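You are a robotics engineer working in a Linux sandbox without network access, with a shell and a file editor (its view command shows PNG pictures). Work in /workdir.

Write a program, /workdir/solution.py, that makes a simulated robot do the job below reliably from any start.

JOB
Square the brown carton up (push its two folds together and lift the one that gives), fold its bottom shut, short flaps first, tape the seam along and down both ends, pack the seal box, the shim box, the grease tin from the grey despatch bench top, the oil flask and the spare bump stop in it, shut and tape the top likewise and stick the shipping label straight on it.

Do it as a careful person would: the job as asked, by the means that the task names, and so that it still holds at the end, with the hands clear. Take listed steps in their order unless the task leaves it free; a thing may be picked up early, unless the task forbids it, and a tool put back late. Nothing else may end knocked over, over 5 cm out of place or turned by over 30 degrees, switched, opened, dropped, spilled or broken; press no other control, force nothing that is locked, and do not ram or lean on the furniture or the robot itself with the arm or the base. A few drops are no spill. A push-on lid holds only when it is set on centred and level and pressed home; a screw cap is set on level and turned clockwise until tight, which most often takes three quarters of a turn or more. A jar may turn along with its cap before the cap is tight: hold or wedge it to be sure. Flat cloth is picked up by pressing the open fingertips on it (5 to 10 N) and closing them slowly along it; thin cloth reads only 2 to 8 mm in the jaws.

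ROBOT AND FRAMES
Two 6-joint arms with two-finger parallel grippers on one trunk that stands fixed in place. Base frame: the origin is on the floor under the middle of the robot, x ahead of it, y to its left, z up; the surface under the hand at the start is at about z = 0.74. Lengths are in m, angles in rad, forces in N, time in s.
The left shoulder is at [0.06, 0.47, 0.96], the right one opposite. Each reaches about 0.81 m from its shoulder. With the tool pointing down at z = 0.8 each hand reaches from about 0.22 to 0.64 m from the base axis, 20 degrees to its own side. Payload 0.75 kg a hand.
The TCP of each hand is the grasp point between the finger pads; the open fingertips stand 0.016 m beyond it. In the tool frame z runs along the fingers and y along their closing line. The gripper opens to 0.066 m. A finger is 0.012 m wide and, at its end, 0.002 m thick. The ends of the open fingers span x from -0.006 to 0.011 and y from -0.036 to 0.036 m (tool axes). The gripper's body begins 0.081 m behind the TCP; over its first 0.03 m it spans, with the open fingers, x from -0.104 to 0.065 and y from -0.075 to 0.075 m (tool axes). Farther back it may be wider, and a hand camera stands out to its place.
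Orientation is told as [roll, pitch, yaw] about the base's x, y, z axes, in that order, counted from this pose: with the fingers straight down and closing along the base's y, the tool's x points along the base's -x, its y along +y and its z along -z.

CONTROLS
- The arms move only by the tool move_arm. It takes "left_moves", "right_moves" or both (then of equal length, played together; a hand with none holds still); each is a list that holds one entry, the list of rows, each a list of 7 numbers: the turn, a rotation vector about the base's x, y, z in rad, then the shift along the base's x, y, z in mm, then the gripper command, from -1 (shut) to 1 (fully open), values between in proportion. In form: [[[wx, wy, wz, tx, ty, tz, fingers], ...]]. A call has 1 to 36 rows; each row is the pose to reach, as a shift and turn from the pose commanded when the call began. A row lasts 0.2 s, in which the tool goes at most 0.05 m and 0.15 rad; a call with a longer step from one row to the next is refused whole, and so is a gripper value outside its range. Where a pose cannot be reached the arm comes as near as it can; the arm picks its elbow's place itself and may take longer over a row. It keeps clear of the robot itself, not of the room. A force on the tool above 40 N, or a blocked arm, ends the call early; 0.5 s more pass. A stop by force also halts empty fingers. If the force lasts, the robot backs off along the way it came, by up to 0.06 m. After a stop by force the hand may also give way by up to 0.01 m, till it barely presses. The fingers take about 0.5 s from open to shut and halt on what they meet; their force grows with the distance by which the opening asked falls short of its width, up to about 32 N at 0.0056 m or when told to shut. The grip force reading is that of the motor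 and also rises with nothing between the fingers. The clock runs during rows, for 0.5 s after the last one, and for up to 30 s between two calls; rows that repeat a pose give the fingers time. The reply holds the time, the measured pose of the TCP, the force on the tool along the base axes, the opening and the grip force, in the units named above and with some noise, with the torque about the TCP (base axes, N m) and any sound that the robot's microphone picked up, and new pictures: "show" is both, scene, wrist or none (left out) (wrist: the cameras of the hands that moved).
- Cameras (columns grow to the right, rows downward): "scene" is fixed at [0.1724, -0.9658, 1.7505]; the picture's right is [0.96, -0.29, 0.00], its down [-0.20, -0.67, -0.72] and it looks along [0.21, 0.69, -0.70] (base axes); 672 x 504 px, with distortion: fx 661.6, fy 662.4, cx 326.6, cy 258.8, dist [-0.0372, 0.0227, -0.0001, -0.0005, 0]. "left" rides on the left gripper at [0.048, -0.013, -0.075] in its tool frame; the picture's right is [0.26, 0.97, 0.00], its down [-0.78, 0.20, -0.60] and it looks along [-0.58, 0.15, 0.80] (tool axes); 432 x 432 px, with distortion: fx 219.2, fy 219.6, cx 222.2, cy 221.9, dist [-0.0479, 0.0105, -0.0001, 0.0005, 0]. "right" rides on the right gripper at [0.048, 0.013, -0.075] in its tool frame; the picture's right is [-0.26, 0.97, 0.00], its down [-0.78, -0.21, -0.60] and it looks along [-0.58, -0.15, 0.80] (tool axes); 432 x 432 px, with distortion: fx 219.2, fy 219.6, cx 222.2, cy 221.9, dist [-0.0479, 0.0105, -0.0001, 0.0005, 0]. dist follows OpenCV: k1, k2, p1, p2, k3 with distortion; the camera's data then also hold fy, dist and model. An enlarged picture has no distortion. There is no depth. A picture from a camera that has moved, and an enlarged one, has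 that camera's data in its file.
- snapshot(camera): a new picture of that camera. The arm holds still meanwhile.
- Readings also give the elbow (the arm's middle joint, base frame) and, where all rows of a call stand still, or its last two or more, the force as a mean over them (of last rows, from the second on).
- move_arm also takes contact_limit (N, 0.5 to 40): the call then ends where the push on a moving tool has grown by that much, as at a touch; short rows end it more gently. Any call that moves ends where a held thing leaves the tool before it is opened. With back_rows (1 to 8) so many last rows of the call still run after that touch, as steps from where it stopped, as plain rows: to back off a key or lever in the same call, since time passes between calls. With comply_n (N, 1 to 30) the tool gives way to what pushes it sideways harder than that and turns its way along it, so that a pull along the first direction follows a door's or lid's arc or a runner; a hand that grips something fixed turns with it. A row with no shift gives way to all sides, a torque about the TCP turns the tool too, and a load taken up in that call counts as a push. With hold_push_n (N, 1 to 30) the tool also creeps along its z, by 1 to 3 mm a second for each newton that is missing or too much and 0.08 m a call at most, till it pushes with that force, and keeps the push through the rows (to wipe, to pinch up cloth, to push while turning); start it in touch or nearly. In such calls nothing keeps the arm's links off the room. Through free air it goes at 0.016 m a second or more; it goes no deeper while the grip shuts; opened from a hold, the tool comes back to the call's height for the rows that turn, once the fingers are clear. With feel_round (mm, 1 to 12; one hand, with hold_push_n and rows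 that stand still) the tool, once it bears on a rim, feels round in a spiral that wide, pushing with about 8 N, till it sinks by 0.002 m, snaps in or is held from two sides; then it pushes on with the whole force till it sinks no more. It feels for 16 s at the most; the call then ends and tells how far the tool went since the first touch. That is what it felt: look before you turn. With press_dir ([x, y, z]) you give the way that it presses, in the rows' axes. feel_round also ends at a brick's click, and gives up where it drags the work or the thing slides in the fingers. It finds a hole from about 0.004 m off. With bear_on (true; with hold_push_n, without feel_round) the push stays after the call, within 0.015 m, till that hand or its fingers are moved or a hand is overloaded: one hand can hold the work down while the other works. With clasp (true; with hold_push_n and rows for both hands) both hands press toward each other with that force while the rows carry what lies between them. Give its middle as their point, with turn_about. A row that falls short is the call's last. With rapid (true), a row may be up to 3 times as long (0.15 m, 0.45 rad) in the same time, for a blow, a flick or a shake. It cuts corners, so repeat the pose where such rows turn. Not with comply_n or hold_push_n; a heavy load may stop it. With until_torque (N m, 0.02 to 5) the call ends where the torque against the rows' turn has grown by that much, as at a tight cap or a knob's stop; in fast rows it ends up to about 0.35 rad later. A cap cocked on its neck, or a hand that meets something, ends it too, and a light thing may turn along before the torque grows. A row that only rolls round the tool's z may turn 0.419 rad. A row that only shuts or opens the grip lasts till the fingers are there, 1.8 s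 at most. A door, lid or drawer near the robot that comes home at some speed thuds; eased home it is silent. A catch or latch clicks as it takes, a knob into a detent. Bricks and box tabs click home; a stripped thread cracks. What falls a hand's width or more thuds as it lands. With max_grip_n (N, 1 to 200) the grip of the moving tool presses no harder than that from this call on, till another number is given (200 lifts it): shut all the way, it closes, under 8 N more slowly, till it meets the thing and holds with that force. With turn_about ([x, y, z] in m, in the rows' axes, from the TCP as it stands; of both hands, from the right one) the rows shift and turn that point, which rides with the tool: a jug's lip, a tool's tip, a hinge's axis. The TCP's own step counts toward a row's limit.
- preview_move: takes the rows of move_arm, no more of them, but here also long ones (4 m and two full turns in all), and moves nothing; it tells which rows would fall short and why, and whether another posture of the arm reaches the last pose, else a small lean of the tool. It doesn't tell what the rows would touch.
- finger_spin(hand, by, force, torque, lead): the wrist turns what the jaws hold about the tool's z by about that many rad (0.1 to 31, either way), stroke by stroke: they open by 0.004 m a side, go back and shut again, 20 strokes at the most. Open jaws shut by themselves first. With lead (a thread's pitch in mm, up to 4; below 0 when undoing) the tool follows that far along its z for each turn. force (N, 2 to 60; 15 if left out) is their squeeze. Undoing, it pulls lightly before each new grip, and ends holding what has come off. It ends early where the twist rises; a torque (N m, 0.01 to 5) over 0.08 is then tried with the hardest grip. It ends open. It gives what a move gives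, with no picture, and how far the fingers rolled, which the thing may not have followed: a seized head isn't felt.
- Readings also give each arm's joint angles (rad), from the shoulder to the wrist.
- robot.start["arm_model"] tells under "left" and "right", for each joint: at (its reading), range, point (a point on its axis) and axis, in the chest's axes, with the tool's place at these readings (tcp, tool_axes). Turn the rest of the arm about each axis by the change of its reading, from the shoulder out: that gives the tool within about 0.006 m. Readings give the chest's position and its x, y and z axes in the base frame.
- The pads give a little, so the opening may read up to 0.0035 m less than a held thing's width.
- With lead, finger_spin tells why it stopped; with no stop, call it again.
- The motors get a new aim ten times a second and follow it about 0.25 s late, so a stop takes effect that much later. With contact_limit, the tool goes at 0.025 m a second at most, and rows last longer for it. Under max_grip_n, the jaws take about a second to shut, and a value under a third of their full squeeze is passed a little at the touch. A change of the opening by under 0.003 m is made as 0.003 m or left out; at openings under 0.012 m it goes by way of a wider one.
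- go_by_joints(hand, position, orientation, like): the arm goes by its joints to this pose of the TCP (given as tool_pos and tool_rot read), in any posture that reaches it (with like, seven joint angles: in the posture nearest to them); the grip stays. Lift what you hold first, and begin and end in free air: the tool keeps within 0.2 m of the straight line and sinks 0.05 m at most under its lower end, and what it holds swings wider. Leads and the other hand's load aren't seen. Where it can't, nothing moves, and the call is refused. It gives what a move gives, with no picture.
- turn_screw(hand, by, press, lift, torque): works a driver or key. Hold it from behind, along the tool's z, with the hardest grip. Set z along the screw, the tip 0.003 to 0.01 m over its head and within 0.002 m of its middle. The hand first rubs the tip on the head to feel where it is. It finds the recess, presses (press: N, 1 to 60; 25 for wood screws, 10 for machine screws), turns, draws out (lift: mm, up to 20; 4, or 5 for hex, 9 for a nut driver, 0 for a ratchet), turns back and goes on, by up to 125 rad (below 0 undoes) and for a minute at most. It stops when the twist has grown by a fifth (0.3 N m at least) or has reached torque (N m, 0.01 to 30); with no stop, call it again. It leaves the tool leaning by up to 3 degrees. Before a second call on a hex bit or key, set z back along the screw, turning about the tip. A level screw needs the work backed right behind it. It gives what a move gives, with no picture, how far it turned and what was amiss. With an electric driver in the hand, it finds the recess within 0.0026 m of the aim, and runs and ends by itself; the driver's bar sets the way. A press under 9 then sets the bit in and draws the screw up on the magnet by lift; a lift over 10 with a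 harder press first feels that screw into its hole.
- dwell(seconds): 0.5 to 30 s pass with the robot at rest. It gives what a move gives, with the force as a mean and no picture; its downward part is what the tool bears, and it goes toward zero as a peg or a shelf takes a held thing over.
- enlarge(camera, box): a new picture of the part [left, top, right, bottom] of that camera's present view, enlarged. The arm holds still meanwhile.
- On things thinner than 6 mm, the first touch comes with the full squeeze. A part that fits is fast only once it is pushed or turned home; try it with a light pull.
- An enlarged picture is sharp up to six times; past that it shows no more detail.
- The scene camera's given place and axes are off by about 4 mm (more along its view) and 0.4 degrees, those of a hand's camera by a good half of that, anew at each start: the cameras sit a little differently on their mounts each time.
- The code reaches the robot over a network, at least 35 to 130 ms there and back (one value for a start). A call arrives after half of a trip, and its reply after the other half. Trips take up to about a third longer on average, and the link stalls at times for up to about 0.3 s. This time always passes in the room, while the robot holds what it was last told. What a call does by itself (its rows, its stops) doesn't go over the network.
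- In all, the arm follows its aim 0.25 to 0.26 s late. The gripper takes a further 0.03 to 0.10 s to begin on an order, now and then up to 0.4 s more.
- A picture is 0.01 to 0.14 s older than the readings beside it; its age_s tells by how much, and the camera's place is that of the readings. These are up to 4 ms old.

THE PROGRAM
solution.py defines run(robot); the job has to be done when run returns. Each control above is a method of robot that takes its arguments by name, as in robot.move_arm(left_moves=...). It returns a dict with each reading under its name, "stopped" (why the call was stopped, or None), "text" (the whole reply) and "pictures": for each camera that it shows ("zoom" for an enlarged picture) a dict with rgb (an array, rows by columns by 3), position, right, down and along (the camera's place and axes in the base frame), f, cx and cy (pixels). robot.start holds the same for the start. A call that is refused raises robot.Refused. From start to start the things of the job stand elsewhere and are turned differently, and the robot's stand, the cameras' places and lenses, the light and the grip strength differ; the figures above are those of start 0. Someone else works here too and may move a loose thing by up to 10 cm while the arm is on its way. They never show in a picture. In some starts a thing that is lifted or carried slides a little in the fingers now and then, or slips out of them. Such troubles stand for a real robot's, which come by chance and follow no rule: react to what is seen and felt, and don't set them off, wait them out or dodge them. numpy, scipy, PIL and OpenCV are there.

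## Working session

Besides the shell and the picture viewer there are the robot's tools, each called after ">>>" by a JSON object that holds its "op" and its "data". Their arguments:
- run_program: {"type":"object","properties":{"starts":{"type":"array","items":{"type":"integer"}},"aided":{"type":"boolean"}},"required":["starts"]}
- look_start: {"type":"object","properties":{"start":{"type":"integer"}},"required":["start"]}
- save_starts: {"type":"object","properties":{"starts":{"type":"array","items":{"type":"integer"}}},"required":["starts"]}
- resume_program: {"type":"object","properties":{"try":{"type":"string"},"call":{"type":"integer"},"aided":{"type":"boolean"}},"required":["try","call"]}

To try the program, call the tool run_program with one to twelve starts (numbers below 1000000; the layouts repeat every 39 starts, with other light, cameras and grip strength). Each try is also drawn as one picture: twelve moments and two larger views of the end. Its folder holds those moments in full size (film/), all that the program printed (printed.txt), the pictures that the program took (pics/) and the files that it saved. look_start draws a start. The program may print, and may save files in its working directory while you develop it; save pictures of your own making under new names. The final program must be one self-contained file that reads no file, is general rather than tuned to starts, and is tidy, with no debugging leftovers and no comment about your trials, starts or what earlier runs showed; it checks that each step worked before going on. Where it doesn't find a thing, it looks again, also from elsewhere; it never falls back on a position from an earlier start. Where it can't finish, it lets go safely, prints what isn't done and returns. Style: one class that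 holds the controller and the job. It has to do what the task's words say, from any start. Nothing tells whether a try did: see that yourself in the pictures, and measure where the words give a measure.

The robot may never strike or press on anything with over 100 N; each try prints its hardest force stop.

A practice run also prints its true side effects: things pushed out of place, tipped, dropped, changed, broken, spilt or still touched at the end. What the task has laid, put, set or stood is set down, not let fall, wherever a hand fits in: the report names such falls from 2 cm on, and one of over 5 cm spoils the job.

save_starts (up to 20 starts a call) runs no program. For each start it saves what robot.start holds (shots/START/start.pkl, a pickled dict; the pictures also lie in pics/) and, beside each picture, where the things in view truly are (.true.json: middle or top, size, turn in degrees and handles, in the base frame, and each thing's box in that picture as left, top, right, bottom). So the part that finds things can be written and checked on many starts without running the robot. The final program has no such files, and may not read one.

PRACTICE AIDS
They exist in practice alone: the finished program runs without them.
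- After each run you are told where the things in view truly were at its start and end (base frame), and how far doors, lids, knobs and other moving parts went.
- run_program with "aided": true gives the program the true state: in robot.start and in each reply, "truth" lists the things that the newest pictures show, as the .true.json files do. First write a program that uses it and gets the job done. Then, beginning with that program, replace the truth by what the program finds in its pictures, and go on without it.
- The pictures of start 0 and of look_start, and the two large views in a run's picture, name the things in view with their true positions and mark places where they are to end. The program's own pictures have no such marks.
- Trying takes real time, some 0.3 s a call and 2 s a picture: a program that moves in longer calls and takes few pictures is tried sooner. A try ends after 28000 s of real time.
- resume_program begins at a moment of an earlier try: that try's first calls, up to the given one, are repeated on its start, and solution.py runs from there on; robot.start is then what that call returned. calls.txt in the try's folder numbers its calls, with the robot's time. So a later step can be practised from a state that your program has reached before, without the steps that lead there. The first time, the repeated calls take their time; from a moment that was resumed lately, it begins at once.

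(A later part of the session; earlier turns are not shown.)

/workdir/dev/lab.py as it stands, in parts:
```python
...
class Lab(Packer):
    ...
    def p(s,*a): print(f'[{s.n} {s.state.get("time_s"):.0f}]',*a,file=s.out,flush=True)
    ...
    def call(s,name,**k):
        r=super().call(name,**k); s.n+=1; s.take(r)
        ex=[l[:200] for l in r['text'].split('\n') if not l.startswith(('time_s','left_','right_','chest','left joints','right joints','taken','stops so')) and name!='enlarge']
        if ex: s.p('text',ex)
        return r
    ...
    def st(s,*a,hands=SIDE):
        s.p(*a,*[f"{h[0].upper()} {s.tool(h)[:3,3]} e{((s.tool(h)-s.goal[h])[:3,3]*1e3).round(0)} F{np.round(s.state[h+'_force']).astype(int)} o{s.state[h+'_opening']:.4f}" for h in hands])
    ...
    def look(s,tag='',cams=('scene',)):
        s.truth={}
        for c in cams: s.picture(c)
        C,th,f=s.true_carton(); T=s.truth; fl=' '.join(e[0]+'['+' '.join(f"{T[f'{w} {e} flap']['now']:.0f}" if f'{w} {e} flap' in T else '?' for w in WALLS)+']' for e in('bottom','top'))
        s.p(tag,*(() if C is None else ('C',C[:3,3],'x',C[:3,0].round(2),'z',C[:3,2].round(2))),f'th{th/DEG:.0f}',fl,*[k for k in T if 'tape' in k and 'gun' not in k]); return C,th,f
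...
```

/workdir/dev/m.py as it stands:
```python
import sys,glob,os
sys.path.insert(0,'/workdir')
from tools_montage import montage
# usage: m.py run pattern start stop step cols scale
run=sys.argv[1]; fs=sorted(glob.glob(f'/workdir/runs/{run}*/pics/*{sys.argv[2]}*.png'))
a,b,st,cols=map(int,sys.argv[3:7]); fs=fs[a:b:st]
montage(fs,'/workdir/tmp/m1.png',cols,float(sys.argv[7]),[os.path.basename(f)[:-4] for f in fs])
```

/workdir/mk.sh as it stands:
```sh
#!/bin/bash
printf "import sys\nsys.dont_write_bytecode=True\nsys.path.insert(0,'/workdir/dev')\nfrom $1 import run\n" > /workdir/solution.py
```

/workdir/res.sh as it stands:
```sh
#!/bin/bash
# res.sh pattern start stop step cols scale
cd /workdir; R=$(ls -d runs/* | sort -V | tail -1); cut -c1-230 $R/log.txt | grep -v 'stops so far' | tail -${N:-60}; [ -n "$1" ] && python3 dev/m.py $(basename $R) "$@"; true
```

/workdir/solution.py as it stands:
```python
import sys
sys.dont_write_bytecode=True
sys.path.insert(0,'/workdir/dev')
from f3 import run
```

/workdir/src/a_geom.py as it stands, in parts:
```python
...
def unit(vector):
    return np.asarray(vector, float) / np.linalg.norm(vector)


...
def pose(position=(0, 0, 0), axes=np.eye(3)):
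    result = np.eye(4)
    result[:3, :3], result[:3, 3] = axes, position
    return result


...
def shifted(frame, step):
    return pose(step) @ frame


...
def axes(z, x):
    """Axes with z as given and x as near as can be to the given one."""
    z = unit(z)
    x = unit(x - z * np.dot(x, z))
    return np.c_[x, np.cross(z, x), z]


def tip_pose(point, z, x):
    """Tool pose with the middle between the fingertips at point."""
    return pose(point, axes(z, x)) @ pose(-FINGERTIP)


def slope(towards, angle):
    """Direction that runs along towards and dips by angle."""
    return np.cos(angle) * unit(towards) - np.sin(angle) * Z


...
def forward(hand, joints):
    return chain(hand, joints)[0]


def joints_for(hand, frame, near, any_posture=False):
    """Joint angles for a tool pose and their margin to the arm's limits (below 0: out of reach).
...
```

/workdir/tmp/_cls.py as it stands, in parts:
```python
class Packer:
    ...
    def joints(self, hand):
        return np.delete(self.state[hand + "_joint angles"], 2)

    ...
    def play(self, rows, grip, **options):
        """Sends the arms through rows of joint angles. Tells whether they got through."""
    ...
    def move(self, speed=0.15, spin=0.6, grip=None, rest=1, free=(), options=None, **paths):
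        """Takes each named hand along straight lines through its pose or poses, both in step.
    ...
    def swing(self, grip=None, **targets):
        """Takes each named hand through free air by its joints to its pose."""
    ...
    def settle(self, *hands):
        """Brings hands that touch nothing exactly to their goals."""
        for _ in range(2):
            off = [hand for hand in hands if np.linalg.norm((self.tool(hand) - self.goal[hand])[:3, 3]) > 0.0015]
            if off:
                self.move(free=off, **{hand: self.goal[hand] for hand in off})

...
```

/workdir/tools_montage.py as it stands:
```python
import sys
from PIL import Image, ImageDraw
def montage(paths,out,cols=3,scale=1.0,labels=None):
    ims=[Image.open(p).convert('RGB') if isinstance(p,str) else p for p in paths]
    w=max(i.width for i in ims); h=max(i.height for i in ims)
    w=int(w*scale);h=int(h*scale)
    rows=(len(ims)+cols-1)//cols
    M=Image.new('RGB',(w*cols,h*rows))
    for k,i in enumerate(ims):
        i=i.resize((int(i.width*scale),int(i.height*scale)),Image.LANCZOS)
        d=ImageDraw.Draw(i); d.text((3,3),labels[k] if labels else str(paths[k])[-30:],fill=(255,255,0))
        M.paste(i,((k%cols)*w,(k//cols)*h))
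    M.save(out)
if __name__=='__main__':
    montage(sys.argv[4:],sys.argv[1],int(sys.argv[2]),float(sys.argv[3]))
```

>>> {"op": "run_program", "data": {"starts": [21], "aided": true}}

```text
start 21: the program ran to its end; ended at 76 s after 63 calls; force stops 2, the hardest at 40 N; side effects: none; picture: runs/025_start21/film.png
truly, at the start (base frame, m): brown carton middle [0.37, -0.065, 0.742], turned -90.0 degrees; seal box middle [0.255, 0.235, 0.756], turned -87.0 degrees; brown carton inside top [0.325, -0.065, 0.828], turned -90.0 degrees; shim box middle [0.565, 0.08, 0.751], turned 93.0 degrees; grease tin middle [0.33, 0.135, 0.753], turned -80.0 degrees; oil flask middle [0.34, 0.243, 0.755], turned -93.0 degrees; spare bump stop middle [0.433, 0.264, 0.76], turned -16.0 degrees; shipping label middle [0.525, 0.195, 0.815], turned -90.0 degrees; brown carton left wall middle [0.37, -0.03, 0.749], turned to 2.0 degrees (shut 90.0, open 0.0); brown carton left bottom flap middle [0.28, -0.03, 0.749], turned to 0.0 degrees (shut 90.0, open 0.0); brown carton front bottom flap middle [0.276, -0.065, 0.742], turned to 0.0 degrees (shut 90.0, open 0.0); brown carton left top flap middle [0.46, -0.03, 0.749], turned to 0.0 degrees (shut 90.0, open 0.0); brown carton front top flap middle [0.464, -0.065, 0.742], turned to 0.0 degrees (shut 90.0, open 0.0); brown carton back wall middle [0.37, -0.235, 0.752], turned to 178.0 degrees (shut 90.0, open 0.0); brown carton back bottom flap middle [0.276, -0.235, 0.752], turned to 0.0 degrees (shut 90.0, open 0.0); brown carton back top flap middle [0.464, -0.235, 0.752], turned to 0.0 degrees (shut 90.0, open 0.0)
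truly, at the end (base frame, m): brown carton middle [0.364, -0.054, 0.742], turned -93.0 degrees; seal box middle [0.255, 0.235, 0.756], turned -87.0 degrees; brown carton inside top [0.319, -0.052, 0.828], turned -93.0 degrees; shim box middle [0.565, 0.08, 0.751], turned 93.0 degrees; grease tin middle [0.329, 0.138, 0.753], turned -82.0 degrees; oil flask middle [0.324, 0.25, 0.755], turned -104.0 degrees; spare bump stop middle [0.433, 0.264, 0.76], turned -16.0 degrees; shipping label middle [0.525, 0.195, 0.815], turned -90.0 degrees; brown carton right wall middle [0.358, -0.188, 0.828], turned to 81.6 degrees (shut 90.0, open 0.0); brown carton left wall middle [0.369, 0.056, 0.828], turned to 81.6 degrees (shut 90.0, open 0.0); brown carton right top flap middle [0.448, -0.192, 0.827], turned to -0.0 degrees (shut 90.0, open 0.0); brown carton left top flap middle [0.459, 0.051, 0.828], turned to 1.3 degrees (shut 90.0, open 0.0); brown carton back wall middle [0.363, -0.078, 0.914], turned to 98.4 degrees (shut 90.0, open 0.0); brown carton back top flap middle [0.457, -0.082, 0.914], turned to -1.1 degrees (shut 90.0, open 0.0); brown carton left bottom flap middle [0.279, 0.06, 0.828], turned to -0.1 degrees (shut 90.0, open 0.0); brown carton right bottom flap middle [0.268, -0.184, 0.827], turned to -0.0 degrees (shut 90.0, open 0.0)
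truly, parts that move: brown carton left wall turns from 90 (shut) to 0 (open) degrees: 2 at the start, 2 to 135 on the way, 81.6 at the end; brown carton left bottom flap turns from 90 (shut) to 0 (open) degrees: 0 at the start, -0.1 to 0 on the way, -0.1 at the end; brown carton front bottom flap turns from 90 (shut) to 0 (open) degrees: 0 at the start, 0 to 0.3 on the way, 0.2 at the end; brown carton left top flap turns from 90 (shut) to 0 (open) degrees: 0 at the start, 0 to 1.3 on the way, 1.3 at the end; brown carton front top flap turns from 90 (shut) to 0 (open) degrees: 0 at the start, 0 to 0 on the way, 0 at the end; brown carton back wall turns from 90 (shut) to 0 (open) degrees: 178 at the start, 45 to 178 on the way, 98.4 at the end; brown carton back bottom flap turns from 90 (shut) to 0 (open) degrees: 0 at the start, 0 to 0 on the way, 0 at the end; brown carton back top flap turns from 90 (shut) to 0 (open) degrees: 0 at the start, -4.8 to 0 on the way, -1.1 at the end
CK popped 26
CK 94 35
CK squared 48
CK stood 63
```

```bash
cd /workdir; N=70 ./res.sh
```

```text
[5 10] text ['stopped in row 6 (right hand): the force on the tool passed its limit at 40 N (the readings are from after the stop); the commanded pose is now the measured one']
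[5 10] down L [0.369 0.082 0.759] e[0. 0. 0.] F[ 0  0 -2] o0.0661 R [ 0.375 -0.38   0.772] e[0. 0. 0.] F[0 0 0] o0.0661
[6 12] text ['stopped in row 7 (right hand): the force on the tool passed its limit at 40 N (the readings are from after the stop); the commanded pose is now the measured one']
[6 12] push L [0.377 0.064 0.759] e[0. 0. 0.] F[ 2 -1  1] o0.0661 R [ 0.379 -0.372  0.758] e[0. 0. 0.] F[-2  0  4] o0.0655
[7 12]  C [ 0.371 -0.151  0.747] x [-0.01 -1.    0.  ] z [-1.    0.01  0.  ] th2 b[? ? ? 0] t[0 -0 0 0]
[8 13] L [0.377 0.064 0.758] e[7. 7. 4.] F[-5 15 18] o0.0661 R [ 0.38  -0.373  0.758] e[ 10. -26. -15.] F[  4 -14   2] o0.0655
[9 13] 6 C [ 0.371 -0.151  0.747] x [-0.01 -1.    0.  ] z [-1.    0.01 -0.  ] th2 b[? ? ? 0] t[0 -0 0 0]
[10 14] L [0.377 0.064 0.759] e[7. 7. 4.] F[-8 17 18] o0.0661 R [ 0.382 -0.373  0.771] e[ 12. -33. -20.] F[  6 -16  -7] o0.0658
[11 14] 12 C [ 0.373 -0.151  0.753] x [-0.01 -1.    0.03] z [-1.    0.01  0.  ] th2 b[? ? ? 0] t[0 -0 0 0]
[12 16] L [0.378 0.064 0.759] e[8. 8. 5.] F[-6 17 19] o0.0661 R [ 0.384 -0.371  0.793] e[ 14. -38. -20.] F[  5 -19  -6] o0.0658
[13 16] 20 C [ 0.374 -0.15   0.764] x [-0.01 -1.    0.08] z [-1.    0.01 -0.  ] th2 b[? ? ? 0] t[0 -0 ? 0]
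[14 18] L [0.379 0.065 0.759] e[9. 9. 4.] F[-4 15 18] o0.0661 R [ 0.388 -0.367  0.821] e[ 18. -47. -19.] F[  4 -23  -4] o0.0655
[15 18] 30 C [ 0.377 -0.147  0.777] x [-0.   -0.99  0.15] z [-1.  0.  0.] th2 b[? ? ? 0] t[0 -0 ? 0]
[16 19] L [0.387 0.07  0.758] e[17. 12.  5.] F[ 1 15 18] o0.0661 R [ 0.387 -0.333  0.86 ] e[ 17. -37. -15.] F[ -3 -20   7] o0.0658
[17 19] 45 C [ 0.382 -0.129  0.798] x [-0.01 -1.   -0.  ] z [-1.    0.01  0.  ] th39 b[0 ? ? -0] t[0 -0 -0 -0]
[18 21] L [0.387 0.073 0.757] e[17. 14.  4.] F[-3 19 17] o0.0661 R [ 0.39  -0.294  0.896] e[ 20. -33.  -7.] F[ -2 -17  16] o0.0655
[19 21] 60 C [ 0.382 -0.109  0.815] x [-0.02 -1.    0.  ] z [-1.    0.02 -0.  ] th57 b[0 ? ? -0] t[0 -0 -0 -0]
[20 23] L [0.393 0.074 0.755] e[23. 15.  2.] F[ 3 11  8] o0.0658 R [ 0.388 -0.233  0.921] e[ 18. -18.  -1.] F[ 2 -7 18] o0.0655
[21 23] 78 C [ 0.382 -0.079  0.828] x [-0.03 -1.    0.  ] z [-1.    0.03 -0.  ] th81 b[? -0 ? -0] t[0 -0 -0 -0]
[22 26] L [0.386 0.068 0.755] e[16.  8.  2.] F[1 6 6] o0.0658 R [ 0.377 -0.351  0.839] e[  7. -12. -11.] F[ 3 -3  5] o0.0661
[23 26] back C [ 0.376 -0.143  0.787] x [-0.04 -1.    0.  ] z [-1.    0.04 -0.  ] th30 b[? ? ? -0] t[0 -0 -0 -0]
[25 27] released C [ 0.372 -0.156  0.772] x [ 0.01 -1.    0.  ] z [-1.   -0.01 -0.  ] th20 b[? ? ? -0] t[0 -0 ? -0]
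[26 28] CK popped 26
[29 35] hooked L [0.375 0.058 0.755] e[ 5. -1.  2.] F[-1  2  6] o0.0661 R [ 0.377 -0.324  0.806] e[ -1. -11.  -1.] F[-7 -7  4] o0.0661
[30 35]  C [ 0.373 -0.156  0.772] x [ 0.01 -1.   -0.  ] z [-1.   -0.01 -0.  ] th19 b[? -0 -0 ?] t[? -0 -0 -0]
[31 38] L [0.38  0.064 0.754] e[10.  5.  1.] F[0 6 4] o0.0661 R [ 0.384 -0.212  0.914] e[  8. -10.   2.] F[ -8 -10   6] o0.0661
[32 38] 70 C [ 0.379 -0.096  0.826] x [ 0.02 -1.   -0.  ] z [-1.   -0.02 -0.  ] th75 b[? -0 ? -0] t[? -0 -0 -0]
[33 40] L [0.383 0.067 0.754] e[13.  7.  1.] F[-1  9  3] o0.0655 R [ 0.384 -0.139  0.913] e[10. -5. 20.] F[-15 -17  25] o0.0661
[34 40] 94 C [ 0.379 -0.054  0.826] x [ 0.02 -1.   -0.  ] z [-1.   -0.02 -0.  ] th104 b[? -0 ? -0] t[? -0 -0 -0]
[35 42] CK 94 35
[36 43] L [0.376 0.074 0.754] e[ 7.  1. -4.] F[ 9 -3 -4] o0.0661 R [ 0.376 -0.122  0.889] e[ 2. -5. -2.] F[-7 -7  3] o0.0661
[37 43] 100 C [ 0.372 -0.063  0.822] x [ 0.02 -1.   -0.1 ] z [-1.   -0.02  0.  ] th133 b[? -0 ? -0] t[? -0 -0 -0]
[38 45] L [0.37  0.195 0.93 ] e[ 4. -6. -5.] F[ 8 -4 -4] o0.0661 R [ 0.375 -0.121  0.888] e[ 1. -4. -3.] F[-5 -3  2] o0.0661
[39 45] alone C [ 0.369 -0.059  0.811] x [ 0.04 -1.   -0.  ] z [-1.   -0.04 -0.  ] th127 b[0 -0 0 ?] t[0 -0 0 ?]
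[40 47] L [0.369 0.195 0.93 ] e[ 3. -6. -5.] F[ 8 -4 -3] o0.0661 R [ 0.372 -0.085  0.875] e[-2. -5. -5.] F[-7 -8  2] o0.0661
[41 47] 115 C [ 0.368 -0.028  0.804] x [ 0.03 -1.   -0.  ] z [-1.   -0.03 -0.  ] th135 b[? -0 0 ?] t[0 -0 0 ?]
[42 50] L [0.369 0.195 0.93 ] e[ 3. -5. -5.] F[ 7 -3 -3] o0.0661 R [ 0.387 -0.044  0.875] e[14. -7. 22.] F[-14 -22  29] o0.0661
[43 50] 137 C [0.382 0.012 0.804] x [ 0.02 -1.    0.  ] z [-1.   -0.02 -0.  ] th135 b[? -0 0 ?] t[0 -0 -5 ?]
[44 52] L [0.369 0.195 0.93 ] e[ 3. -5. -5.] F[ 5 -3 -3] o0.0661 R [ 0.377 -0.161  0.921] e[  2.   0. -10.] F[10  7 -1] o0.0661
[45 52] up C [ 0.372 -0.055  0.829] x [-0.03 -1.    0.  ] z [-1.    0.03  0.  ] th90 b[? -0 0 -0] t[? -0 -1 ?]
[47 54] free C [ 0.372 -0.058  0.829] x [-0.03 -1.   -0.  ] z [-1.    0.03  0.  ] th88 b[? -0 0 -0] t[? -0 -1 ?]
[48 55] CK squared 48
[53 66] clasp L [0.384 0.081 0.832] e[ 7. 13. -6.] F[-6 14  5] o0.0661 R [ 0.374 -0.197  0.834] e[  7. -12.  -3.] F[ -8 -12   4] o0.0661
[54 66]  C [ 0.372 -0.057  0.829] x [-0.03 -1.   -0.  ] z [-1.    0.03  0.  ] th89 b[? -0 ? -0] t[? -0 -1 1]
[55 68] L [0.392 0.081 0.925] e[10. 12. -6.] F[-8 10  2] o0.0661 R [ 0.381 -0.195  0.926] e[ 7. -9. -4.] F[-8 -8  2] o0.0661
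[56 68] 45 C [ 0.372 -0.055  0.829] x [-0.03 -1.   -0.  ] z [-1.    0.03  0.  ] th89 b[? -0 ? -0] t[? -0 -1 1]
[57 70] L [0.403 0.081 0.901] e[18. 13. -0.] F[-5 10  8] o0.0655 R [ 0.388 -0.197  0.903] e[ 11. -12.   2.] F[-5 -8  7] o0.0655
[58 70] 90 C [ 0.367 -0.056  0.829] x [-0.03 -1.   -0.  ] z [-1.    0.03  0.  ] th88 b[? ? 0 -0] t[? -0 -1 1]
[59 72] L [0.401 0.082 0.877] e[16. 13.  2.] F[-6 11  8] o0.0651 R [ 0.388 -0.197  0.88 ] e[ 11. -11.   5.] F[-8 -9 14] o0.0661
[60 72] down C [ 0.367 -0.056  0.829] x [-0.03 -1.   -0.  ] z [-1.    0.03  0.  ] th88 b[? -0 ? -0] t[? -0 -1 1]
[62 75] stood C [ 0.363 -0.066  0.828] x [-0.04 -1.    0.  ] z [-1.    0.04  0.  ] th82 b[? ? 0 -0] t[? -0 -1 1]
[63 76] CK stood 63
```

```bash
cd /workdir; cat dev/m.py; ls runs/025_start21/pics | grep png | tr '\n' ' '
```

```text
import sys,glob,os
sys.path.insert(0,'/workdir')
from tools_montage import montage
# usage: m.py run pattern start stop step cols scale
run=sys.argv[1]; fs=sorted(glob.glob(f'/workdir/runs/{run}*/pics/*{sys.argv[2]}*.png'))
a,b,st,cols=map(int,sys.argv[3:7]); fs=fs[a:b:st]
montage(fs,'/workdir/tmp/m1.png',cols,float(sys.argv[7]),[os.path.basename(f)[:-4] for f in fs])
000_left.png 000_right.png 000_scene.png 009_scene.png 011_scene.png 013_scene.png 015_scene.png 017_scene.png 019_scene.png 021_scene.png 023_scene.png 025_scene.png 027_scene.png 033_scene.png 035_scene.png 037_scene.png 040_scene.png 042_scene.png 044_scene.png 046_scene.png 048_scene.png 050_scene.png 059_scene.png 061_scene.png 063_scene.png 065_scene.png 067_scene.png 
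```

View /workdir/runs/025_start21/film.png

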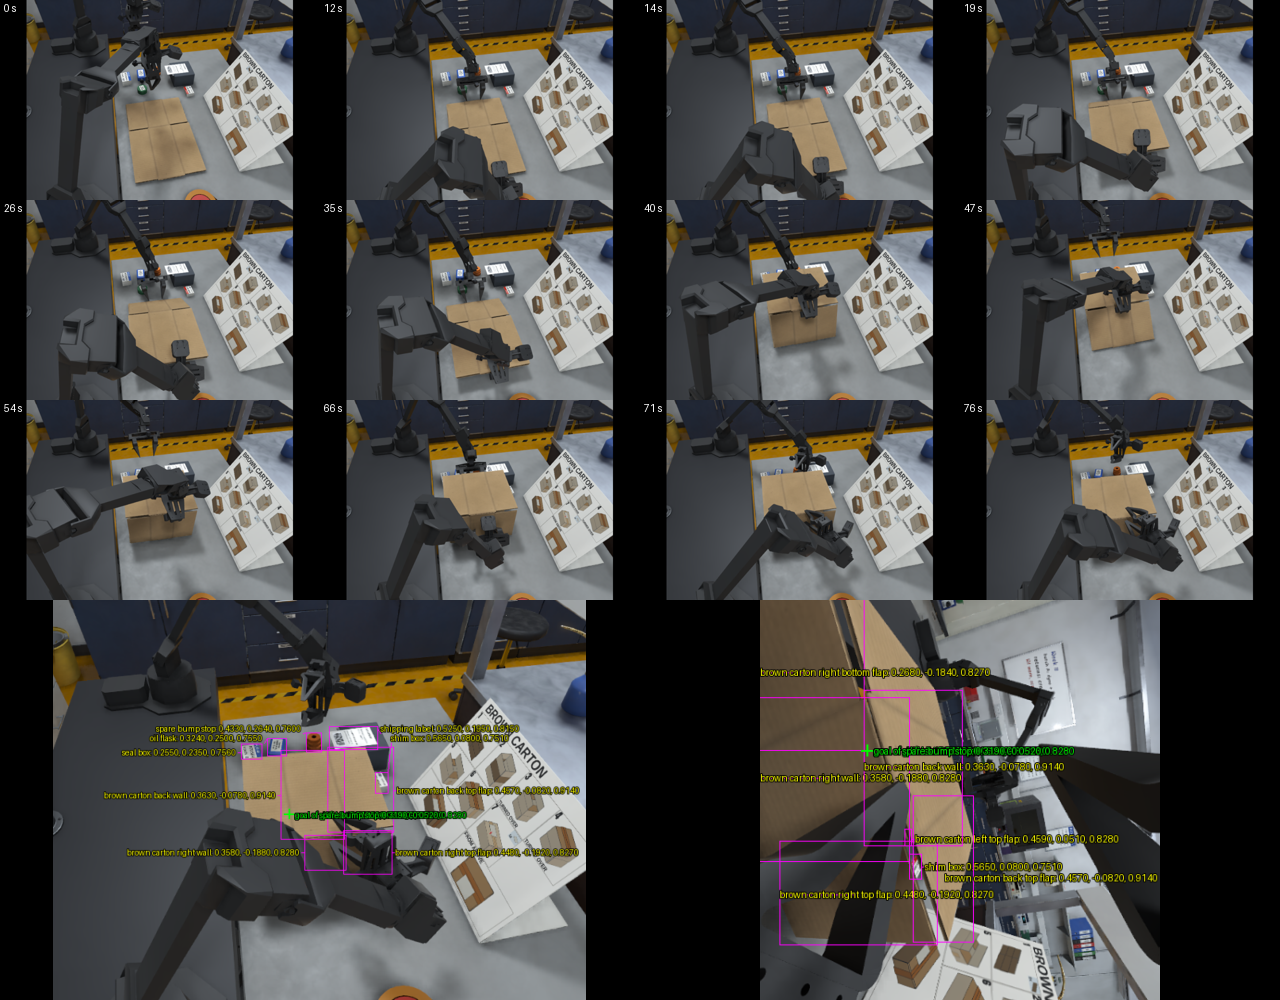

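```bash
cd /workdir; cat > dev/f4.py <<'EOF'
from lab import *
def run(robot):
    s=Lab(robot,resume=('025','squared')); C,th,f=s.look()
    if C is None: C=pose([.37,-.06,.829],axes(-X,-Y))
    mid=C[:3,3]; long=unit(C[:3,0]*[1,1,0]); tilt=25*DEG
    def hold(h,gap): 
        out=-SIDE[h]*long; return tip_pose(mid+out*(LENGTH/2+CARD+gap),slope(-out,tilt),-Z)
    s.swing(**{h:shifted(hold(h,.05),Z*.08) for h in SIDE}); s.move(**{h:hold(h,.015) for h in SIDE},free=SIDE); s.settle(*SIDE); s.st('pre')
    for gap in(-.01,-.02,-.03):
        s.move(**{h:hold(h,gap) for h in SIDE},speed=.04); s.st('clasp',gap); s.look()
        s.move(**{h:shifted(hold(h,gap),Z*.04) for h in SIDE},speed=.05); s.st('up'); s.look()
        s.move(**{h:hold(h,gap) for h in SIDE},speed=.05); s.st('down'); s.look()
    s.move(**{h:hold(h,.0) for h in SIDE},speed=.04); s.st('loose')
    r=s.call('move_arm',left_moves=[[[0,0,0,0,0,0,1]]*10+[[0,0,0,0,0,z,1] for z in(10,20,30,40,40,40)]],right_moves=[[[0,0,0,0,0,0,1]]*10+[[0,0,0,0,0,z,1] for z in(10,20,30,40,40,40)]],hold_push_n=5,clasp=True); s.p(r['text']); s.p([k for k in r]); s.st(); s.look()
    r=s.call('move_arm',left_moves=[[[0,0,0,0,0,-z,1] for z in(10,20,30,40,40,40)]],right_moves=[[[0,0,0,0,0,-z,1] for z in(10,20,30,40,40,40)]]); s.st(); s.look()
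EOF
cd dev; python3 dry.py f4 025 squared; cd ..; ./mk.sh f4
```

```text
dry ok 85.0
```

>>> {"op": "resume_program", "data": {"try": "025_start21", "call": 48, "aided": true}}

```text
start 21: the program ran to its end; ended at 85 s after 27 calls; force stops 2, the hardest at 40 N; side effects: w carton is still touched; w carton right is still touched; w carton left is still touched; w carton right top is still touched; picture: runs/026_start21/film.png
truly, at the start (base frame, m): brown carton middle [0.37, -0.065, 0.742], turned -90.0 degrees; seal box middle [0.255, 0.235, 0.756], turned -87.0 degrees; brown carton inside top [0.325, -0.065, 0.828], turned -90.0 degrees; shim box middle [0.565, 0.08, 0.751], turned 93.0 degrees; grease tin middle [0.33, 0.135, 0.753], turned -80.0 degrees; oil flask middle [0.34, 0.243, 0.755], turned -93.0 degrees; spare bump stop middle [0.433, 0.264, 0.76], turned -16.0 degrees; shipping label middle [0.525, 0.195, 0.815], turned -90.0 degrees; brown carton left wall middle [0.37, -0.03, 0.749], turned to 2.0 degrees (shut 90.0, open 0.0); brown carton left bottom flap middle [0.28, -0.03, 0.749], turned to 0.0 degrees (shut 90.0, open 0.0); brown carton front bottom flap middle [0.276, -0.065, 0.742], turned to 0.0 degrees (shut 90.0, open 0.0); brown carton left top flap middle [0.46, -0.03, 0.749], turned to 0.0 degrees (shut 90.0, open 0.0); brown carton front top flap middle [0.464, -0.065, 0.742], turned to 0.0 degrees (shut 90.0, open 0.0); brown carton back wall middle [0.37, -0.235, 0.752], turned to 178.0 degrees (shut 90.0, open 0.0); brown carton back bottom flap middle [0.276, -0.235, 0.752], turned to 0.0 degrees (shut 90.0, open 0.0); brown carton back top flap middle [0.464, -0.235, 0.752], turned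 to 0.0 degrees (shut 90.0, open 0.0)
truly, at the end (base frame, m): brown carton middle [0.369, -0.072, 0.787], turned -93.0 degrees; seal box middle [0.255, 0.235, 0.756], turned -87.0 degrees; brown carton inside top [0.322, -0.102, 0.867], turned -93.0 degrees; shim box middle [0.565, 0.08, 0.751], turned 93.0 degrees; grease tin middle [0.329, 0.138, 0.753], turned -82.0 degrees; oil flask middle [0.324, 0.25, 0.755], turned -104.0 degrees; spare bump stop middle [0.433, 0.264, 0.76], turned -16.0 degrees; shipping label middle [0.525, 0.195, 0.815], turned -90.0 degrees; brown carton right wall middle [0.364, -0.153, 0.823], turned to 134.1 degrees (shut 90.0, open 0.0); brown carton left wall middle [0.377, 0.072, 0.911], turned to 134.1 degrees (shut 90.0, open 0.0); brown carton right top flap middle [0.454, -0.159, 0.823], turned to -0.0 degrees (shut 90.0, open 0.0); brown carton right bottom flap middle [0.274, -0.148, 0.823], turned to -0.0 degrees (shut 90.0, open 0.0); brown carton left top flap middle [0.467, 0.066, 0.912], turned to 1.2 degrees (shut 90.0, open 0.0); brown carton left bottom flap middle [0.287, 0.077, 0.911], turned to -0.1 degrees (shut 90.0, open 0.0); brown carton back wall middle [0.372, -0.009, 0.947], turned to 45.9 degrees (shut 90.0, open 0.0); brown carton front top flap middle [0.462, -0.078, 0.787], turned to 0.4 degrees (shut 90.0, open 0.0)
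truly, parts that move: brown carton left wall turns from 90 (shut) to 0 (open) degrees: 2 at the start, 2 to 135 on the way, 134.1 at the end; brown carton left bottom flap turns from 90 (shut) to 0 (open) degrees: 0 at the start, -0.1 to 0 on the way, -0.1 at the end; brown carton front bottom flap turns from 90 (shut) to 0 (open) degrees: 0 at the start, 0 to 0.3 on the way, 0.2 at the end; brown carton left top flap turns from 90 (shut) to 0 (open) degrees: 0 at the start, 0 to 1.3 on the way, 1.2 at the end; brown carton front top flap turns from 90 (shut) to 0 (open) degrees: 0 at the start, 0 to 0.4 on the way, 0.4 at the end; brown carton back wall turns from 90 (shut) to 0 (open) degrees: 178 at the start, 45 to 178 on the way, 45.9 at the end; brown carton back bottom flap turns from 90 (shut) to 0 (open) degrees: 0 at the start, 0 to 0 on the way, 0 at the end; brown carton back top flap turns from 90 (shut) to 0 (open) degrees: 0 at the start, -4.8 to 0 on the way, -1.1 at the end
```

```bash
cd /workdir; N=70 ./res.sh
```

```text
[49 55]  C [ 0.372 -0.058  0.829] x [-0.03 -1.   -0.  ] z [-1.    0.03  0.  ] th88 b[? -0 0 -0] t[? -0 -1 ?]
[52 63] pre L [0.378 0.094 0.838] e[ 1. -0.  0.] F[-3  2  4] o0.0661 R [ 0.367 -0.211  0.838] e[-1. -1. -0.] F[-6 -2  4] o0.0661
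[53 65] clasp -0.01 L [0.386 0.079 0.833] e[10. 11. -5.] F[-6 13  4] o0.0661 R [ 0.375 -0.198  0.833] e[  7. -13.  -4.] F[ -6 -12   4] o0.0661
[54 65]  C [ 0.372 -0.058  0.829] x [-0.03 -1.   -0.  ] z [-1.    0.03  0.  ] th88 b[? -0 ? -0] t[? -0 -1 1]
[55 66] up L [0.388 0.08  0.864] e[ 12.  12. -14.] F[ 7  4 -6] o0.0661 R [ 0.375 -0.197  0.867] e[  7. -12. -11.] F[ 2 -8 -8] o0.0661
[56 66]  C [ 0.372 -0.057  0.829] x [-0.04 -1.   -0.  ] z [-1.    0.04 -0.  ] th89 b[? -0 ? -0] t[? -0 -1 1]
[57 68] down L [0.389 0.081 0.833] e[12. 13. -4.] F[-4 11  5] o0.0661 R [ 0.375 -0.197  0.834] e[  8. -12.  -3.] F[ -6 -10   4] o0.0661
[58 68]  C [ 0.371 -0.057  0.829] x [-0.04 -1.   -0.  ] z [-1.    0.04  0.  ] th89 b[? -0 ? -0] t[? -0 -1 1]
[59 69] clasp -0.02 L [0.395 0.082 0.829] e[19. 23. -8.] F[-4 21  5] o0.0658 R [ 0.382 -0.197  0.832] e[ 13. -22.  -5.] F[ -7 -19   5] o0.0658
[60 69]  C [ 0.37  -0.056  0.829] x [-0.05 -1.   -0.  ] z [-1.    0.05  0.  ] th89 b[? -0 ? -0] t[? -0 -1 1]
[61 71] up L [0.375 0.061 0.861] e[ -1.   3. -17.] F[ 0  1 -8] o0.0661 R [ 0.369 -0.174  0.869] e[ 1.  1. -8.] F[ 2 -1 -6] o0.0661
[62 71]  C [ 0.367 -0.056  0.859] x [-0.03 -0.95 -0.3 ] z [-1.    0.03  0.  ] th128 b[? -0 ? -0] t[? -0 -1 1]
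[63 73] down L [0.376 0.062 0.834] e[ 0.  3. -4.] F[-5  5  4] o0.0661 R [ 0.37  -0.175  0.838] e[1. 0. 0.] F[-5 -3  6] o0.0661
[64 73]  C [ 0.368 -0.047  0.847] x [-0.03 -0.97 -0.24] z [-1.    0.03 -0.  ] th134 b[? -0 ? -0] t[0 -0 ? 1]
[65 74] clasp -0.03 L [0.385 0.06  0.833] e[10. 11. -5.] F[-4 13  5] o0.0661 R [ 0.374 -0.173  0.838] e[ 5. -8.  0.] F[ -9 -11   9] o0.0661
[66 74]  C [ 0.373 -0.045  0.849] x [-0.04 -0.96 -0.26] z [-1.    0.04 -0.  ] th135 b[? -0 ? -0] t[0 -0 ? 1]
[67 76] up L [0.377 0.053 0.862] e[  2.   5. -16.] F[ 3  1 -8] o0.0661 R [ 0.371 -0.167  0.869] e[ 2. -2. -9.] F[ 4  0 -7] o0.0661
[68 76]  C [ 0.368 -0.054  0.865] x [-0.03 -0.93 -0.36] z [-1.    0.03 -0.  ] th135 b[? -0 ? -0] t[? -0 -1 1]
[69 78] down L [0.389 0.061 0.836] e[13. 12. -2.] F[-5 14  7] o0.0661 R [ 0.378 -0.176  0.838] e[  9. -11.   0.] F[ -5 -10   9] o0.0661
[70 78]  C [ 0.373 -0.046  0.857] x [-0.05 -0.95 -0.3 ] z [-1.    0.06  0.  ] th130 b[? -0 ? -0] t[0 -0 ? 1]
[71 79] loose L [0.378 0.079 0.825] e[  1.   1. -12.] F[ 6 -4 -8] o0.0661 R [ 0.373 -0.193  0.836] e[ 5.  2. -2.] F[3 1 0] o0.0661
[72 83] time_s: 83.2
left_tool_pos: [0.3844, 0.0587, 0.8619]
left_tool_rot: [-0.021, -1.11, -1.512]
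left_force: [-1.4, 5.3, -5.9]
left_mean force: [-0.59, 4.07, -6.5]
left_ft_torque: [-0.25, 0.09, -0.29]
left_opening: 0.0661
left_gripper_force: 0.1
left_joint angles: [0.632, 0.546, 0.0, 1.922, 1.787, 0.803, -2.382]
left_elbow: [0.2269, 0.3481, 1.1849]
right_tool_pos: [0.3772, -0.1658, 0.8715]
right_tool_rot: [0.047, -1.143, 1.479]
right_force: [-0.2, -5.4, -3.1]
right_mean force: [-0.62, -3.63, -4.75]
right_ft_torque: [0.15, 0.03, 0.33]
right_opening: 0.0661
right_gripper_force: 0.0
right_joint angles: [0.377, 0.419, 0.0, 2.173, 1.689, 0.993, -2.515]
right_elbow: [0.2242, -0.405, 1.2098]
left joints allow a turn about the tool's z of: [0.698, -5.411]
right joints allow a turn about the tool's z of: [5.585, -0.524]
chest position: [-0.0001, 0.0, 0.9601]
chest axes: [[1.0, 0.0, 0.0], [0.0, 1.0, 0.0], [0.0, 0.0, 1.0]]
[72 83] ['stopped', 'text', 'time_s', 'left_tool_pos', 'left_tool_rot', 'left_force', 'left_mean force', 'left_ft_torque', 'left_opening', 'left_gripper_force', 'left_joint angles', 'left_elbow', 'right_tool_pos', 'right_tool_rot'
[72 83] L [0.379 0.05  0.862] e[  3. -28.  24.] F[-1  5 -6] o0.0661 R [ 0.372 -0.166  0.867] e[ 4. 29. 30.] F[ 0 -5 -3] o0.0661
[73 83]  C [ 0.364 -0.051  0.874] x [-0.03 -0.9  -0.43] z [-1.    0.03  0.  ] th135 b[? -0 ? -0] t[0 -0 ? 1]
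[74 85] L [0.387 0.055 0.835] e[ 10. -24.  -2.] F[-7 15  8] o0.0661 R [ 0.378 -0.169  0.835] e[10. 26. -2.] F[ -7 -11   8] o0.0661
[75 85]  C [ 0.37  -0.041  0.867] x [-0.05 -0.93 -0.37] z [-1.    0.06 -0.  ] th134 b[? -0 ? -0] t[0 -0 ? 1]
```

```bash
cd /workdir
cat > dev/f4.py <<'EOF'
from lab import *
def run(robot):
    s=Lab(robot,resume=('025','squared')); C,th,f=s.look()
    if C is None: C=pose([.37,-.06,.829],axes(-X,-Y))
    mid=C[:3,3]+Z*.035; long=unit(C[:3,0]*[1,1,0])
    def hold(h,gap): 
        out=-SIDE[h]*long; return tip_pose(mid+out*(LENGTH/2+CARD+gap),-out,X)
    s.swing(**{h:shifted(hold(h,.05),Z*.08) for h in SIDE}); s.move(**{h:hold(h,.015) for h in SIDE},free=SIDE); s.settle(*SIDE); s.st('pre')
    s.move(**{h:hold(h,-.003) for h in SIDE},speed=.04); s.st('near'); s.look()
    for F in(2,4,8):
        rows=[[[0,0,0,0,0,0,1]]*10+[[0,0,0,0,0,z,1] for z in(10,20,30,40,40,40)]]
        r=s.call('move_arm',left_moves=rows,right_moves=rows,hold_push_n=F,clasp=True); s.st(F); s.look()
        rows=[[[0,0,0,0,0,-z,1] for z in(10,20,30,40,40,40)]]
        r=s.call('move_arm',left_moves=rows,right_moves=rows,hold_push_n=F,clasp=True); s.st(); s.look()
    rows=[[[0,0,0,0,0,0,1]]*3]
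    r=s.call('move_arm',left_moves=rows,right_moves=rows); s.st('still'); s.look()
EOF
cd dev; python3 dry.py f4 025 squared; cd ..; ./mk.sh f4
```

```text
dry ok 82.6
```

>>> {"op": "resume_program", "data": {"try": "025_start21", "call": 48, "aided": true}}

```text
start 21: the program ran to its end; ended at 84 s after 21 calls; force stops 0; side effects: w carton right is still touched; w carton left is still touched; picture: runs/027_start21/film.png
truly, at the start (base frame, m): brown carton middle [0.37, -0.065, 0.742], turned -90.0 degrees; seal box middle [0.255, 0.235, 0.756], turned -87.0 degrees; brown carton inside top [0.325, -0.065, 0.828], turned -90.0 degrees; shim box middle [0.565, 0.08, 0.751], turned 93.0 degrees; grease tin middle [0.33, 0.135, 0.753], turned -80.0 degrees; oil flask middle [0.34, 0.243, 0.755], turned -93.0 degrees; spare bump stop middle [0.433, 0.264, 0.76], turned -16.0 degrees; shipping label middle [0.525, 0.195, 0.815], turned -90.0 degrees; brown carton left wall middle [0.37, -0.03, 0.749], turned to 2.0 degrees (shut 90.0, open 0.0); brown carton left bottom flap middle [0.28, -0.03, 0.749], turned to 0.0 degrees (shut 90.0, open 0.0); brown carton front bottom flap middle [0.276, -0.065, 0.742], turned to 0.0 degrees (shut 90.0, open 0.0); brown carton left top flap middle [0.46, -0.03, 0.749], turned to 0.0 degrees (shut 90.0, open 0.0); brown carton front top flap middle [0.464, -0.065, 0.742], turned to 0.0 degrees (shut 90.0, open 0.0); brown carton back wall middle [0.37, -0.235, 0.752], turned to 178.0 degrees (shut 90.0, open 0.0); brown carton back bottom flap middle [0.276, -0.235, 0.752], turned to 0.0 degrees (shut 90.0, open 0.0); brown carton back top flap middle [0.464, -0.235, 0.752], turned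 to 0.0 degrees (shut 90.0, open 0.0)
truly, at the end (base frame, m): seal box middle [0.255, 0.235, 0.756], turned -87.0 degrees; shim box middle [0.565, 0.08, 0.751], turned 93.0 degrees; grease tin middle [0.329, 0.138, 0.753], turned -82.0 degrees; oil flask middle [0.324, 0.25, 0.755], turned -104.0 degrees; spare bump stop middle [0.433, 0.264, 0.76], turned -16.0 degrees; shipping label middle [0.525, 0.195, 0.815], turned -90.0 degrees; brown carton left wall middle [0.396, 0.065, 0.829], turned to 89.9 degrees (shut 90.0, open 0.0); brown carton right wall middle [0.383, -0.178, 0.83], turned to 89.9 degrees (shut 90.0, open 0.0); brown carton left bottom flap middle [0.306, 0.07, 0.829], turned to -0.1 degrees (shut 90.0, open 0.0); brown carton right bottom flap middle [0.293, -0.174, 0.829], turned to -0.0 degrees (shut 90.0, open 0.0); brown carton right top flap middle [0.473, -0.183, 0.829], turned to -0.0 degrees (shut 90.0, open 0.0); brown carton left top flap middle [0.486, 0.059, 0.829], turned to 1.3 degrees (shut 90.0, open 0.0); brown carton back wall middle [0.39, -0.057, 0.916], turned to 90.1 degrees (shut 90.0, open 0.0); brown carton back bottom flap middle [0.296, -0.052, 0.916], turned to 0.0 degrees (shut 90.0, open 0.0); brown carton back top flap middle [0.483, -0.062, 0.917], turned to -1.2 degrees (shut 90.0, open 0.0); brown carton front top flap middle [0.483, -0.062, 0.742], turned to 0.2 degrees (shut 90.0, open 0.0)
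truly, parts that move: brown carton left wall turns from 90 (shut) to 0 (open) degrees: 2 at the start, 2 to 89.9 on the way, 89.9 at the end; brown carton left bottom flap turns from 90 (shut) to 0 (open) degrees: 0 at the start, -0.1 to 0 on the way, -0.1 at the end; brown carton front bottom flap turns from 90 (shut) to 0 (open) degrees: 0 at the start, 0 to 0.7 on the way, 0.7 at the end; brown carton left top flap turns from 90 (shut) to 0 (open) degrees: 0 at the start, 0 to 1.3 on the way, 1.3 at the end; brown carton front top flap turns from 90 (shut) to 0 (open) degrees: 0 at the start, 0 to 0.2 on the way, 0.2 at the end; brown carton back wall turns from 90 (shut) to 0 (open) degrees: 178 at the start, 90.1 to 178 on the way, 90.1 at the end; brown carton back bottom flap turns from 90 (shut) to 0 (open) degrees: 0 at the start, 0 to 0 on the way, 0 at the end; brown carton back top flap turns from 90 (shut) to 0 (open) degrees: 0 at the start, -1.2 to 0 on the way, -1.2 at the end
```

```bash
cd /workdir; N=70 ./res.sh
```

```text
[49 55]  C [ 0.372 -0.058  0.829] x [-0.03 -1.   -0.  ] z [-1.    0.03  0.  ] th88 b[? -0 0 -0] t[? -0 -1 1]
[53 64] pre L [0.374 0.096 0.863] e[-0. -0. -1.] F[-3  3  5] o0.0661 R [ 0.365 -0.212  0.863] e[ 0.  0. -1.] F[-5 -2  0] o0.0661
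[54 66] near L [0.375 0.081 0.863] e[ 1.  3. -1.] F[-6  6  5] o0.0661 R [ 0.367 -0.197  0.863] e[ 2. -3. -0.] F[-4 -5  0] o0.0661
[55 66]  C [ 0.375 -0.058  0.829] x [-0.03 -1.   -0.  ] z [-1.    0.03  0.  ] th90 b[1 -0 0 -0] t[? -0 -1 1]
[56 69] 2 L [0.381 0.081 0.891] e[ 7.  3. 28.] F[ 1  4 -8] o0.0658 R [ 0.373 -0.198  0.898] e[ 8. -3. 35.] F[ 6 -5 -9] o0.0658
[57 69]  C [ 0.381 -0.058  0.86 ] x [-0.03 -1.    0.03] z [-1.    0.03  0.01] th88 b[? -0 0 -0] t[? -0 -1 1]
[58 71] L [0.38  0.082 0.863] e[ 6.  4. -1.] F[-4  7  6] o0.0658 R [ 0.37  -0.197  0.865] e[ 5. -2.  1.] F[-4 -3  4] o0.0658
[59 71]  C [ 0.379 -0.057  0.829] x [-0.04 -1.    0.  ] z [-1.    0.04  0.  ] th90 b[1 -0 0 -0] t[? -0 -1 1]
[60 75] 4 L [0.385 0.081 0.891] e[12.  3. 27.] F[ 5  6 -8] o0.0658 R [ 0.376 -0.197  0.898] e[11. -3. 35.] F[ 4 -7 -8] o0.0658
[61 75]  C [ 0.385 -0.057  0.859] x [-0.03 -1.    0.03] z [-1.    0.03  0.01] th88 b[? -0 0 -0] t[? -0 -1 1]
[62 77] L [0.384 0.082 0.863] e[10.  4. -1.] F[-5 10  6] o0.0658 R [ 0.373 -0.196  0.865] e[ 8. -2.  1.] F[-4 -7  4] o0.0658
[63 77]  C [ 0.383 -0.057  0.829] x [-0.04 -1.    0.  ] z [-1.    0.04  0.  ] th90 b[1 -0 0 -0] t[? -0 -1 1]
[64 81] 8 L [0.391 0.082 0.891] e[17.  4. 27.] F[ 5  9 -9] o0.0658 R [ 0.38  -0.197  0.898] e[15. -2. 34.] F[  4 -11  -8] o0.0661
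[65 81]  C [ 0.39  -0.057  0.859] x [-0.04 -1.    0.03] z [-1.    0.04  0.01] th88 b[? -0 0 -0] t[? -0 -1 1]
[66 83] L [0.392 0.082 0.863] e[18.  4. -1.] F[-5 15  7] o0.0658 R [ 0.378 -0.197  0.865] e[13. -2.  1.] F[ -5 -11   5] o0.0658
[67 83]  C [ 0.389 -0.057  0.829] x [-0.05 -1.    0.  ] z [-1.    0.05 -0.  ] th90 b[1 -0 0 -0] t[? -0 -1 1]
[68 84] still L [0.392 0.082 0.863] e[18.  4. -1.] F[-4 14  7] o0.0658 R [ 0.378 -0.197  0.865] e[13. -2.  1.] F[ -5 -12   4] o0.0658
[69 84]  C [ 0.39  -0.057  0.829] x [-0.05 -1.    0.  ] z [-1.    0.05  0.  ] th90 b[1 -0 0 -0] t[? -0 -1 1]
```

```bash
cd /workdir
cat > dev/f5.py <<'EOF'
from lab import *
def run(robot):
    s=Lab(robot); rng=np.random.default_rng(1); D=[]; q={h:s.joints(h) for h in SIDE}
    for i in range(90):
        rows={}
        for h in SIDE:
            while 1:
                if i%3==0:
                    T=pose([rng.uniform(.25,.48),SIDE[h]*rng.uniform(.1,.4),rng.uniform(.98,1.15)],rot(Z*rng.uniform(-1.5,1.5))@rot(rng.uniform(-1,1,3)*[1.2,.5,0])@TOOL_DOWN)
                    e,m=joints_for(h,T,q[h],True)
                else: e=q[h]+rng.normal(0,.02 if i%3==1 else .08,6); m=joints_for(h,forward(h,e),e)[1]
                way=[forward(h,j) for j in np.linspace(q[h],e,20)]
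                if m>.15 and abs(e[4])>.3 and e[4]*q[h][4]>0 and all(SIDE[h]*w[1,3]>.08 and w[2,3]>.95 and .2<w[0,3]<.52 for w in way): break
            rows[h]=e
        n=int(max(np.abs(rows[h]-q[h]).sum()/.13 for h in SIDE))+2
        s.play({h:[*np.linspace(q[h],rows[h],n)[1:],rows[h]] for h in SIDE},None)
        for h in SIDE:
            D.append((h,q[h],rows[h],s.joints(h),np.r_[s.state[h+'_force'],s.state[h+'_ft_torque']],s.state['stopped'])); q[h]=rows[h]
    pickle.dump(D,open('D.pkl','wb'))
EOF
cd dev; timeout 100 python3 dry.py f5 21; cd ..; ./mk.sh f5
```

```text
(no output)
```

>>> {"op": "run_program", "data": {"starts": [21,5], "aided": true}}

```text
start 21: the simulator could not run this start; take another

start 5: the program ran to its end; ended at 304 s after 102 calls; force stops 0; side effects: none; picture: runs/028_start5/film.png
truly, at the start (base frame, m): brown carton middle [0.41, -0.235, 0.742], turned -113.0 degrees; seal box middle [0.328, 0.001, 0.756], turned 78.0 degrees; brown carton inside top [0.369, -0.217, 0.828], turned -113.0 degrees; shim box middle [0.236, 0.108, 0.751], turned 11.0 degrees; grease tin middle [0.244, -0.007, 0.753], turned 52.0 degrees; oil flask middle [0.333, 0.189, 0.755], turned -142.0 degrees; spare bump stop middle [0.417, 0.038, 0.76], turned 132.0 degrees; shipping label middle [0.537, 0.042, 0.815], turned -81.0 degrees; brown carton back top flap middle [0.429, -0.428, 0.752], turned to 0.0 degrees (shut 90.0, open 0.0); brown carton right top flap middle [0.412, -0.459, 0.745], turned to -0.0 degrees (shut 90.0, open 0.0); brown carton back wall middle [0.343, -0.391, 0.752], turned to 178.0 degrees (shut 90.0, open 0.0); brown carton right wall middle [0.329, -0.423, 0.745],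 turned to 2.0 degrees (shut 90.0, open 0.0); brown carton front top flap middle [0.496, -0.272, 0.742], turned to 0.0 degrees (shut 90.0, open 0.0); label feeder middle [0.562, 0.046, 0.777], turned -81.0 degrees; brown carton back bottom flap middle [0.257, -0.354, 0.752], turned to 0.0 degrees (shut 90.0, open 0.0); brown carton left top flap middle [0.507, -0.238, 0.749], turned to 0.0 degrees (shut 90.0, open 0.0)
truly, at the end (base frame, m): brown carton middle [0.41, -0.235, 0.742], turned -113.0 degrees; seal box middle [0.328, 0.001, 0.756], turned 78.0 degrees; brown carton inside top [0.369, -0.217, 0.828], turned -113.0 degrees; shim box middle [0.236, 0.108, 0.751], turned 11.0 degrees; grease tin middle [0.244, -0.007, 0.753], turned 52.0 degrees; oil flask middle [0.333, 0.189, 0.755], turned -142.0 degrees; spare bump stop middle [0.417, 0.038, 0.76], turned 132.0 degrees; shipping label middle [0.537, 0.042, 0.815], turned -81.0 degrees; brown carton left bottom flap middle [0.341, -0.167, 0.749], turned to 0.0 degrees (shut 90.0, open 0.0); brown carton front bottom flap middle [0.324, -0.198, 0.742], turned to 0.0 degrees (shut 90.0, open 0.0); brown carton left wall middle [0.424, -0.202, 0.749], turned to 2.0 degrees (shut 90.0, open 0.0); brown carton back bottom flap middle [0.257, -0.354, 0.752], turned to 0.0 degrees (shut 90.0, open 0.0); brown carton back wall middle [0.343, -0.391, 0.752], turned to 178.0 degrees (shut 90.0, open 0.0); brown carton left top flap middle [0.507, -0.238, 0.749], turned to 0.0 degrees (shut 90.0, open 0.0); brown carton front top flap middle [0.496, -0.272, 0.742], turned to 0.0 degrees (shut 90.0, open 0.0); brown carton right wall middle [0.329, -0.423, 0.745], turned to 2.0 degrees (shut 90.0, open 0.0)
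truly, parts that move: brown carton back top flap turns from 90 (shut) to 0 (open) degrees: 0 at the start, 0 to 0 on the way, 0 at the end; brown carton right top flap turns from 90 (shut) to 0 (open) degrees: -0 at the start, -0 to -0 on the way, -0 at the end; brown carton back wall turns from 90 (shut) to 0 (open) degrees: 178 at the start, 178 to 178 on the way, 178 at the end; brown carton right wall turns from 90 (shut) to 0 (open) degrees: 2 at the start, 2 to 2 on the way, 2 at the end; brown carton front top flap turns from 90 (shut) to 0 (open) degrees: 0 at the start, 0 to 0 on the way, 0 at the end; brown carton back bottom flap turns from 90 (shut) to 0 (open) degrees: 0 at the start, 0 to 0 on the way, 0 at the end; brown carton left top flap turns from 90 (shut) to 0 (open) degrees: 0 at the start, 0 to 0 on the way, 0 at the end; brown carton front bottom flap turns from 90 (shut) to 0 (open) degrees: 0 at the start, 0 to 0 on the way, 0 at the end
```

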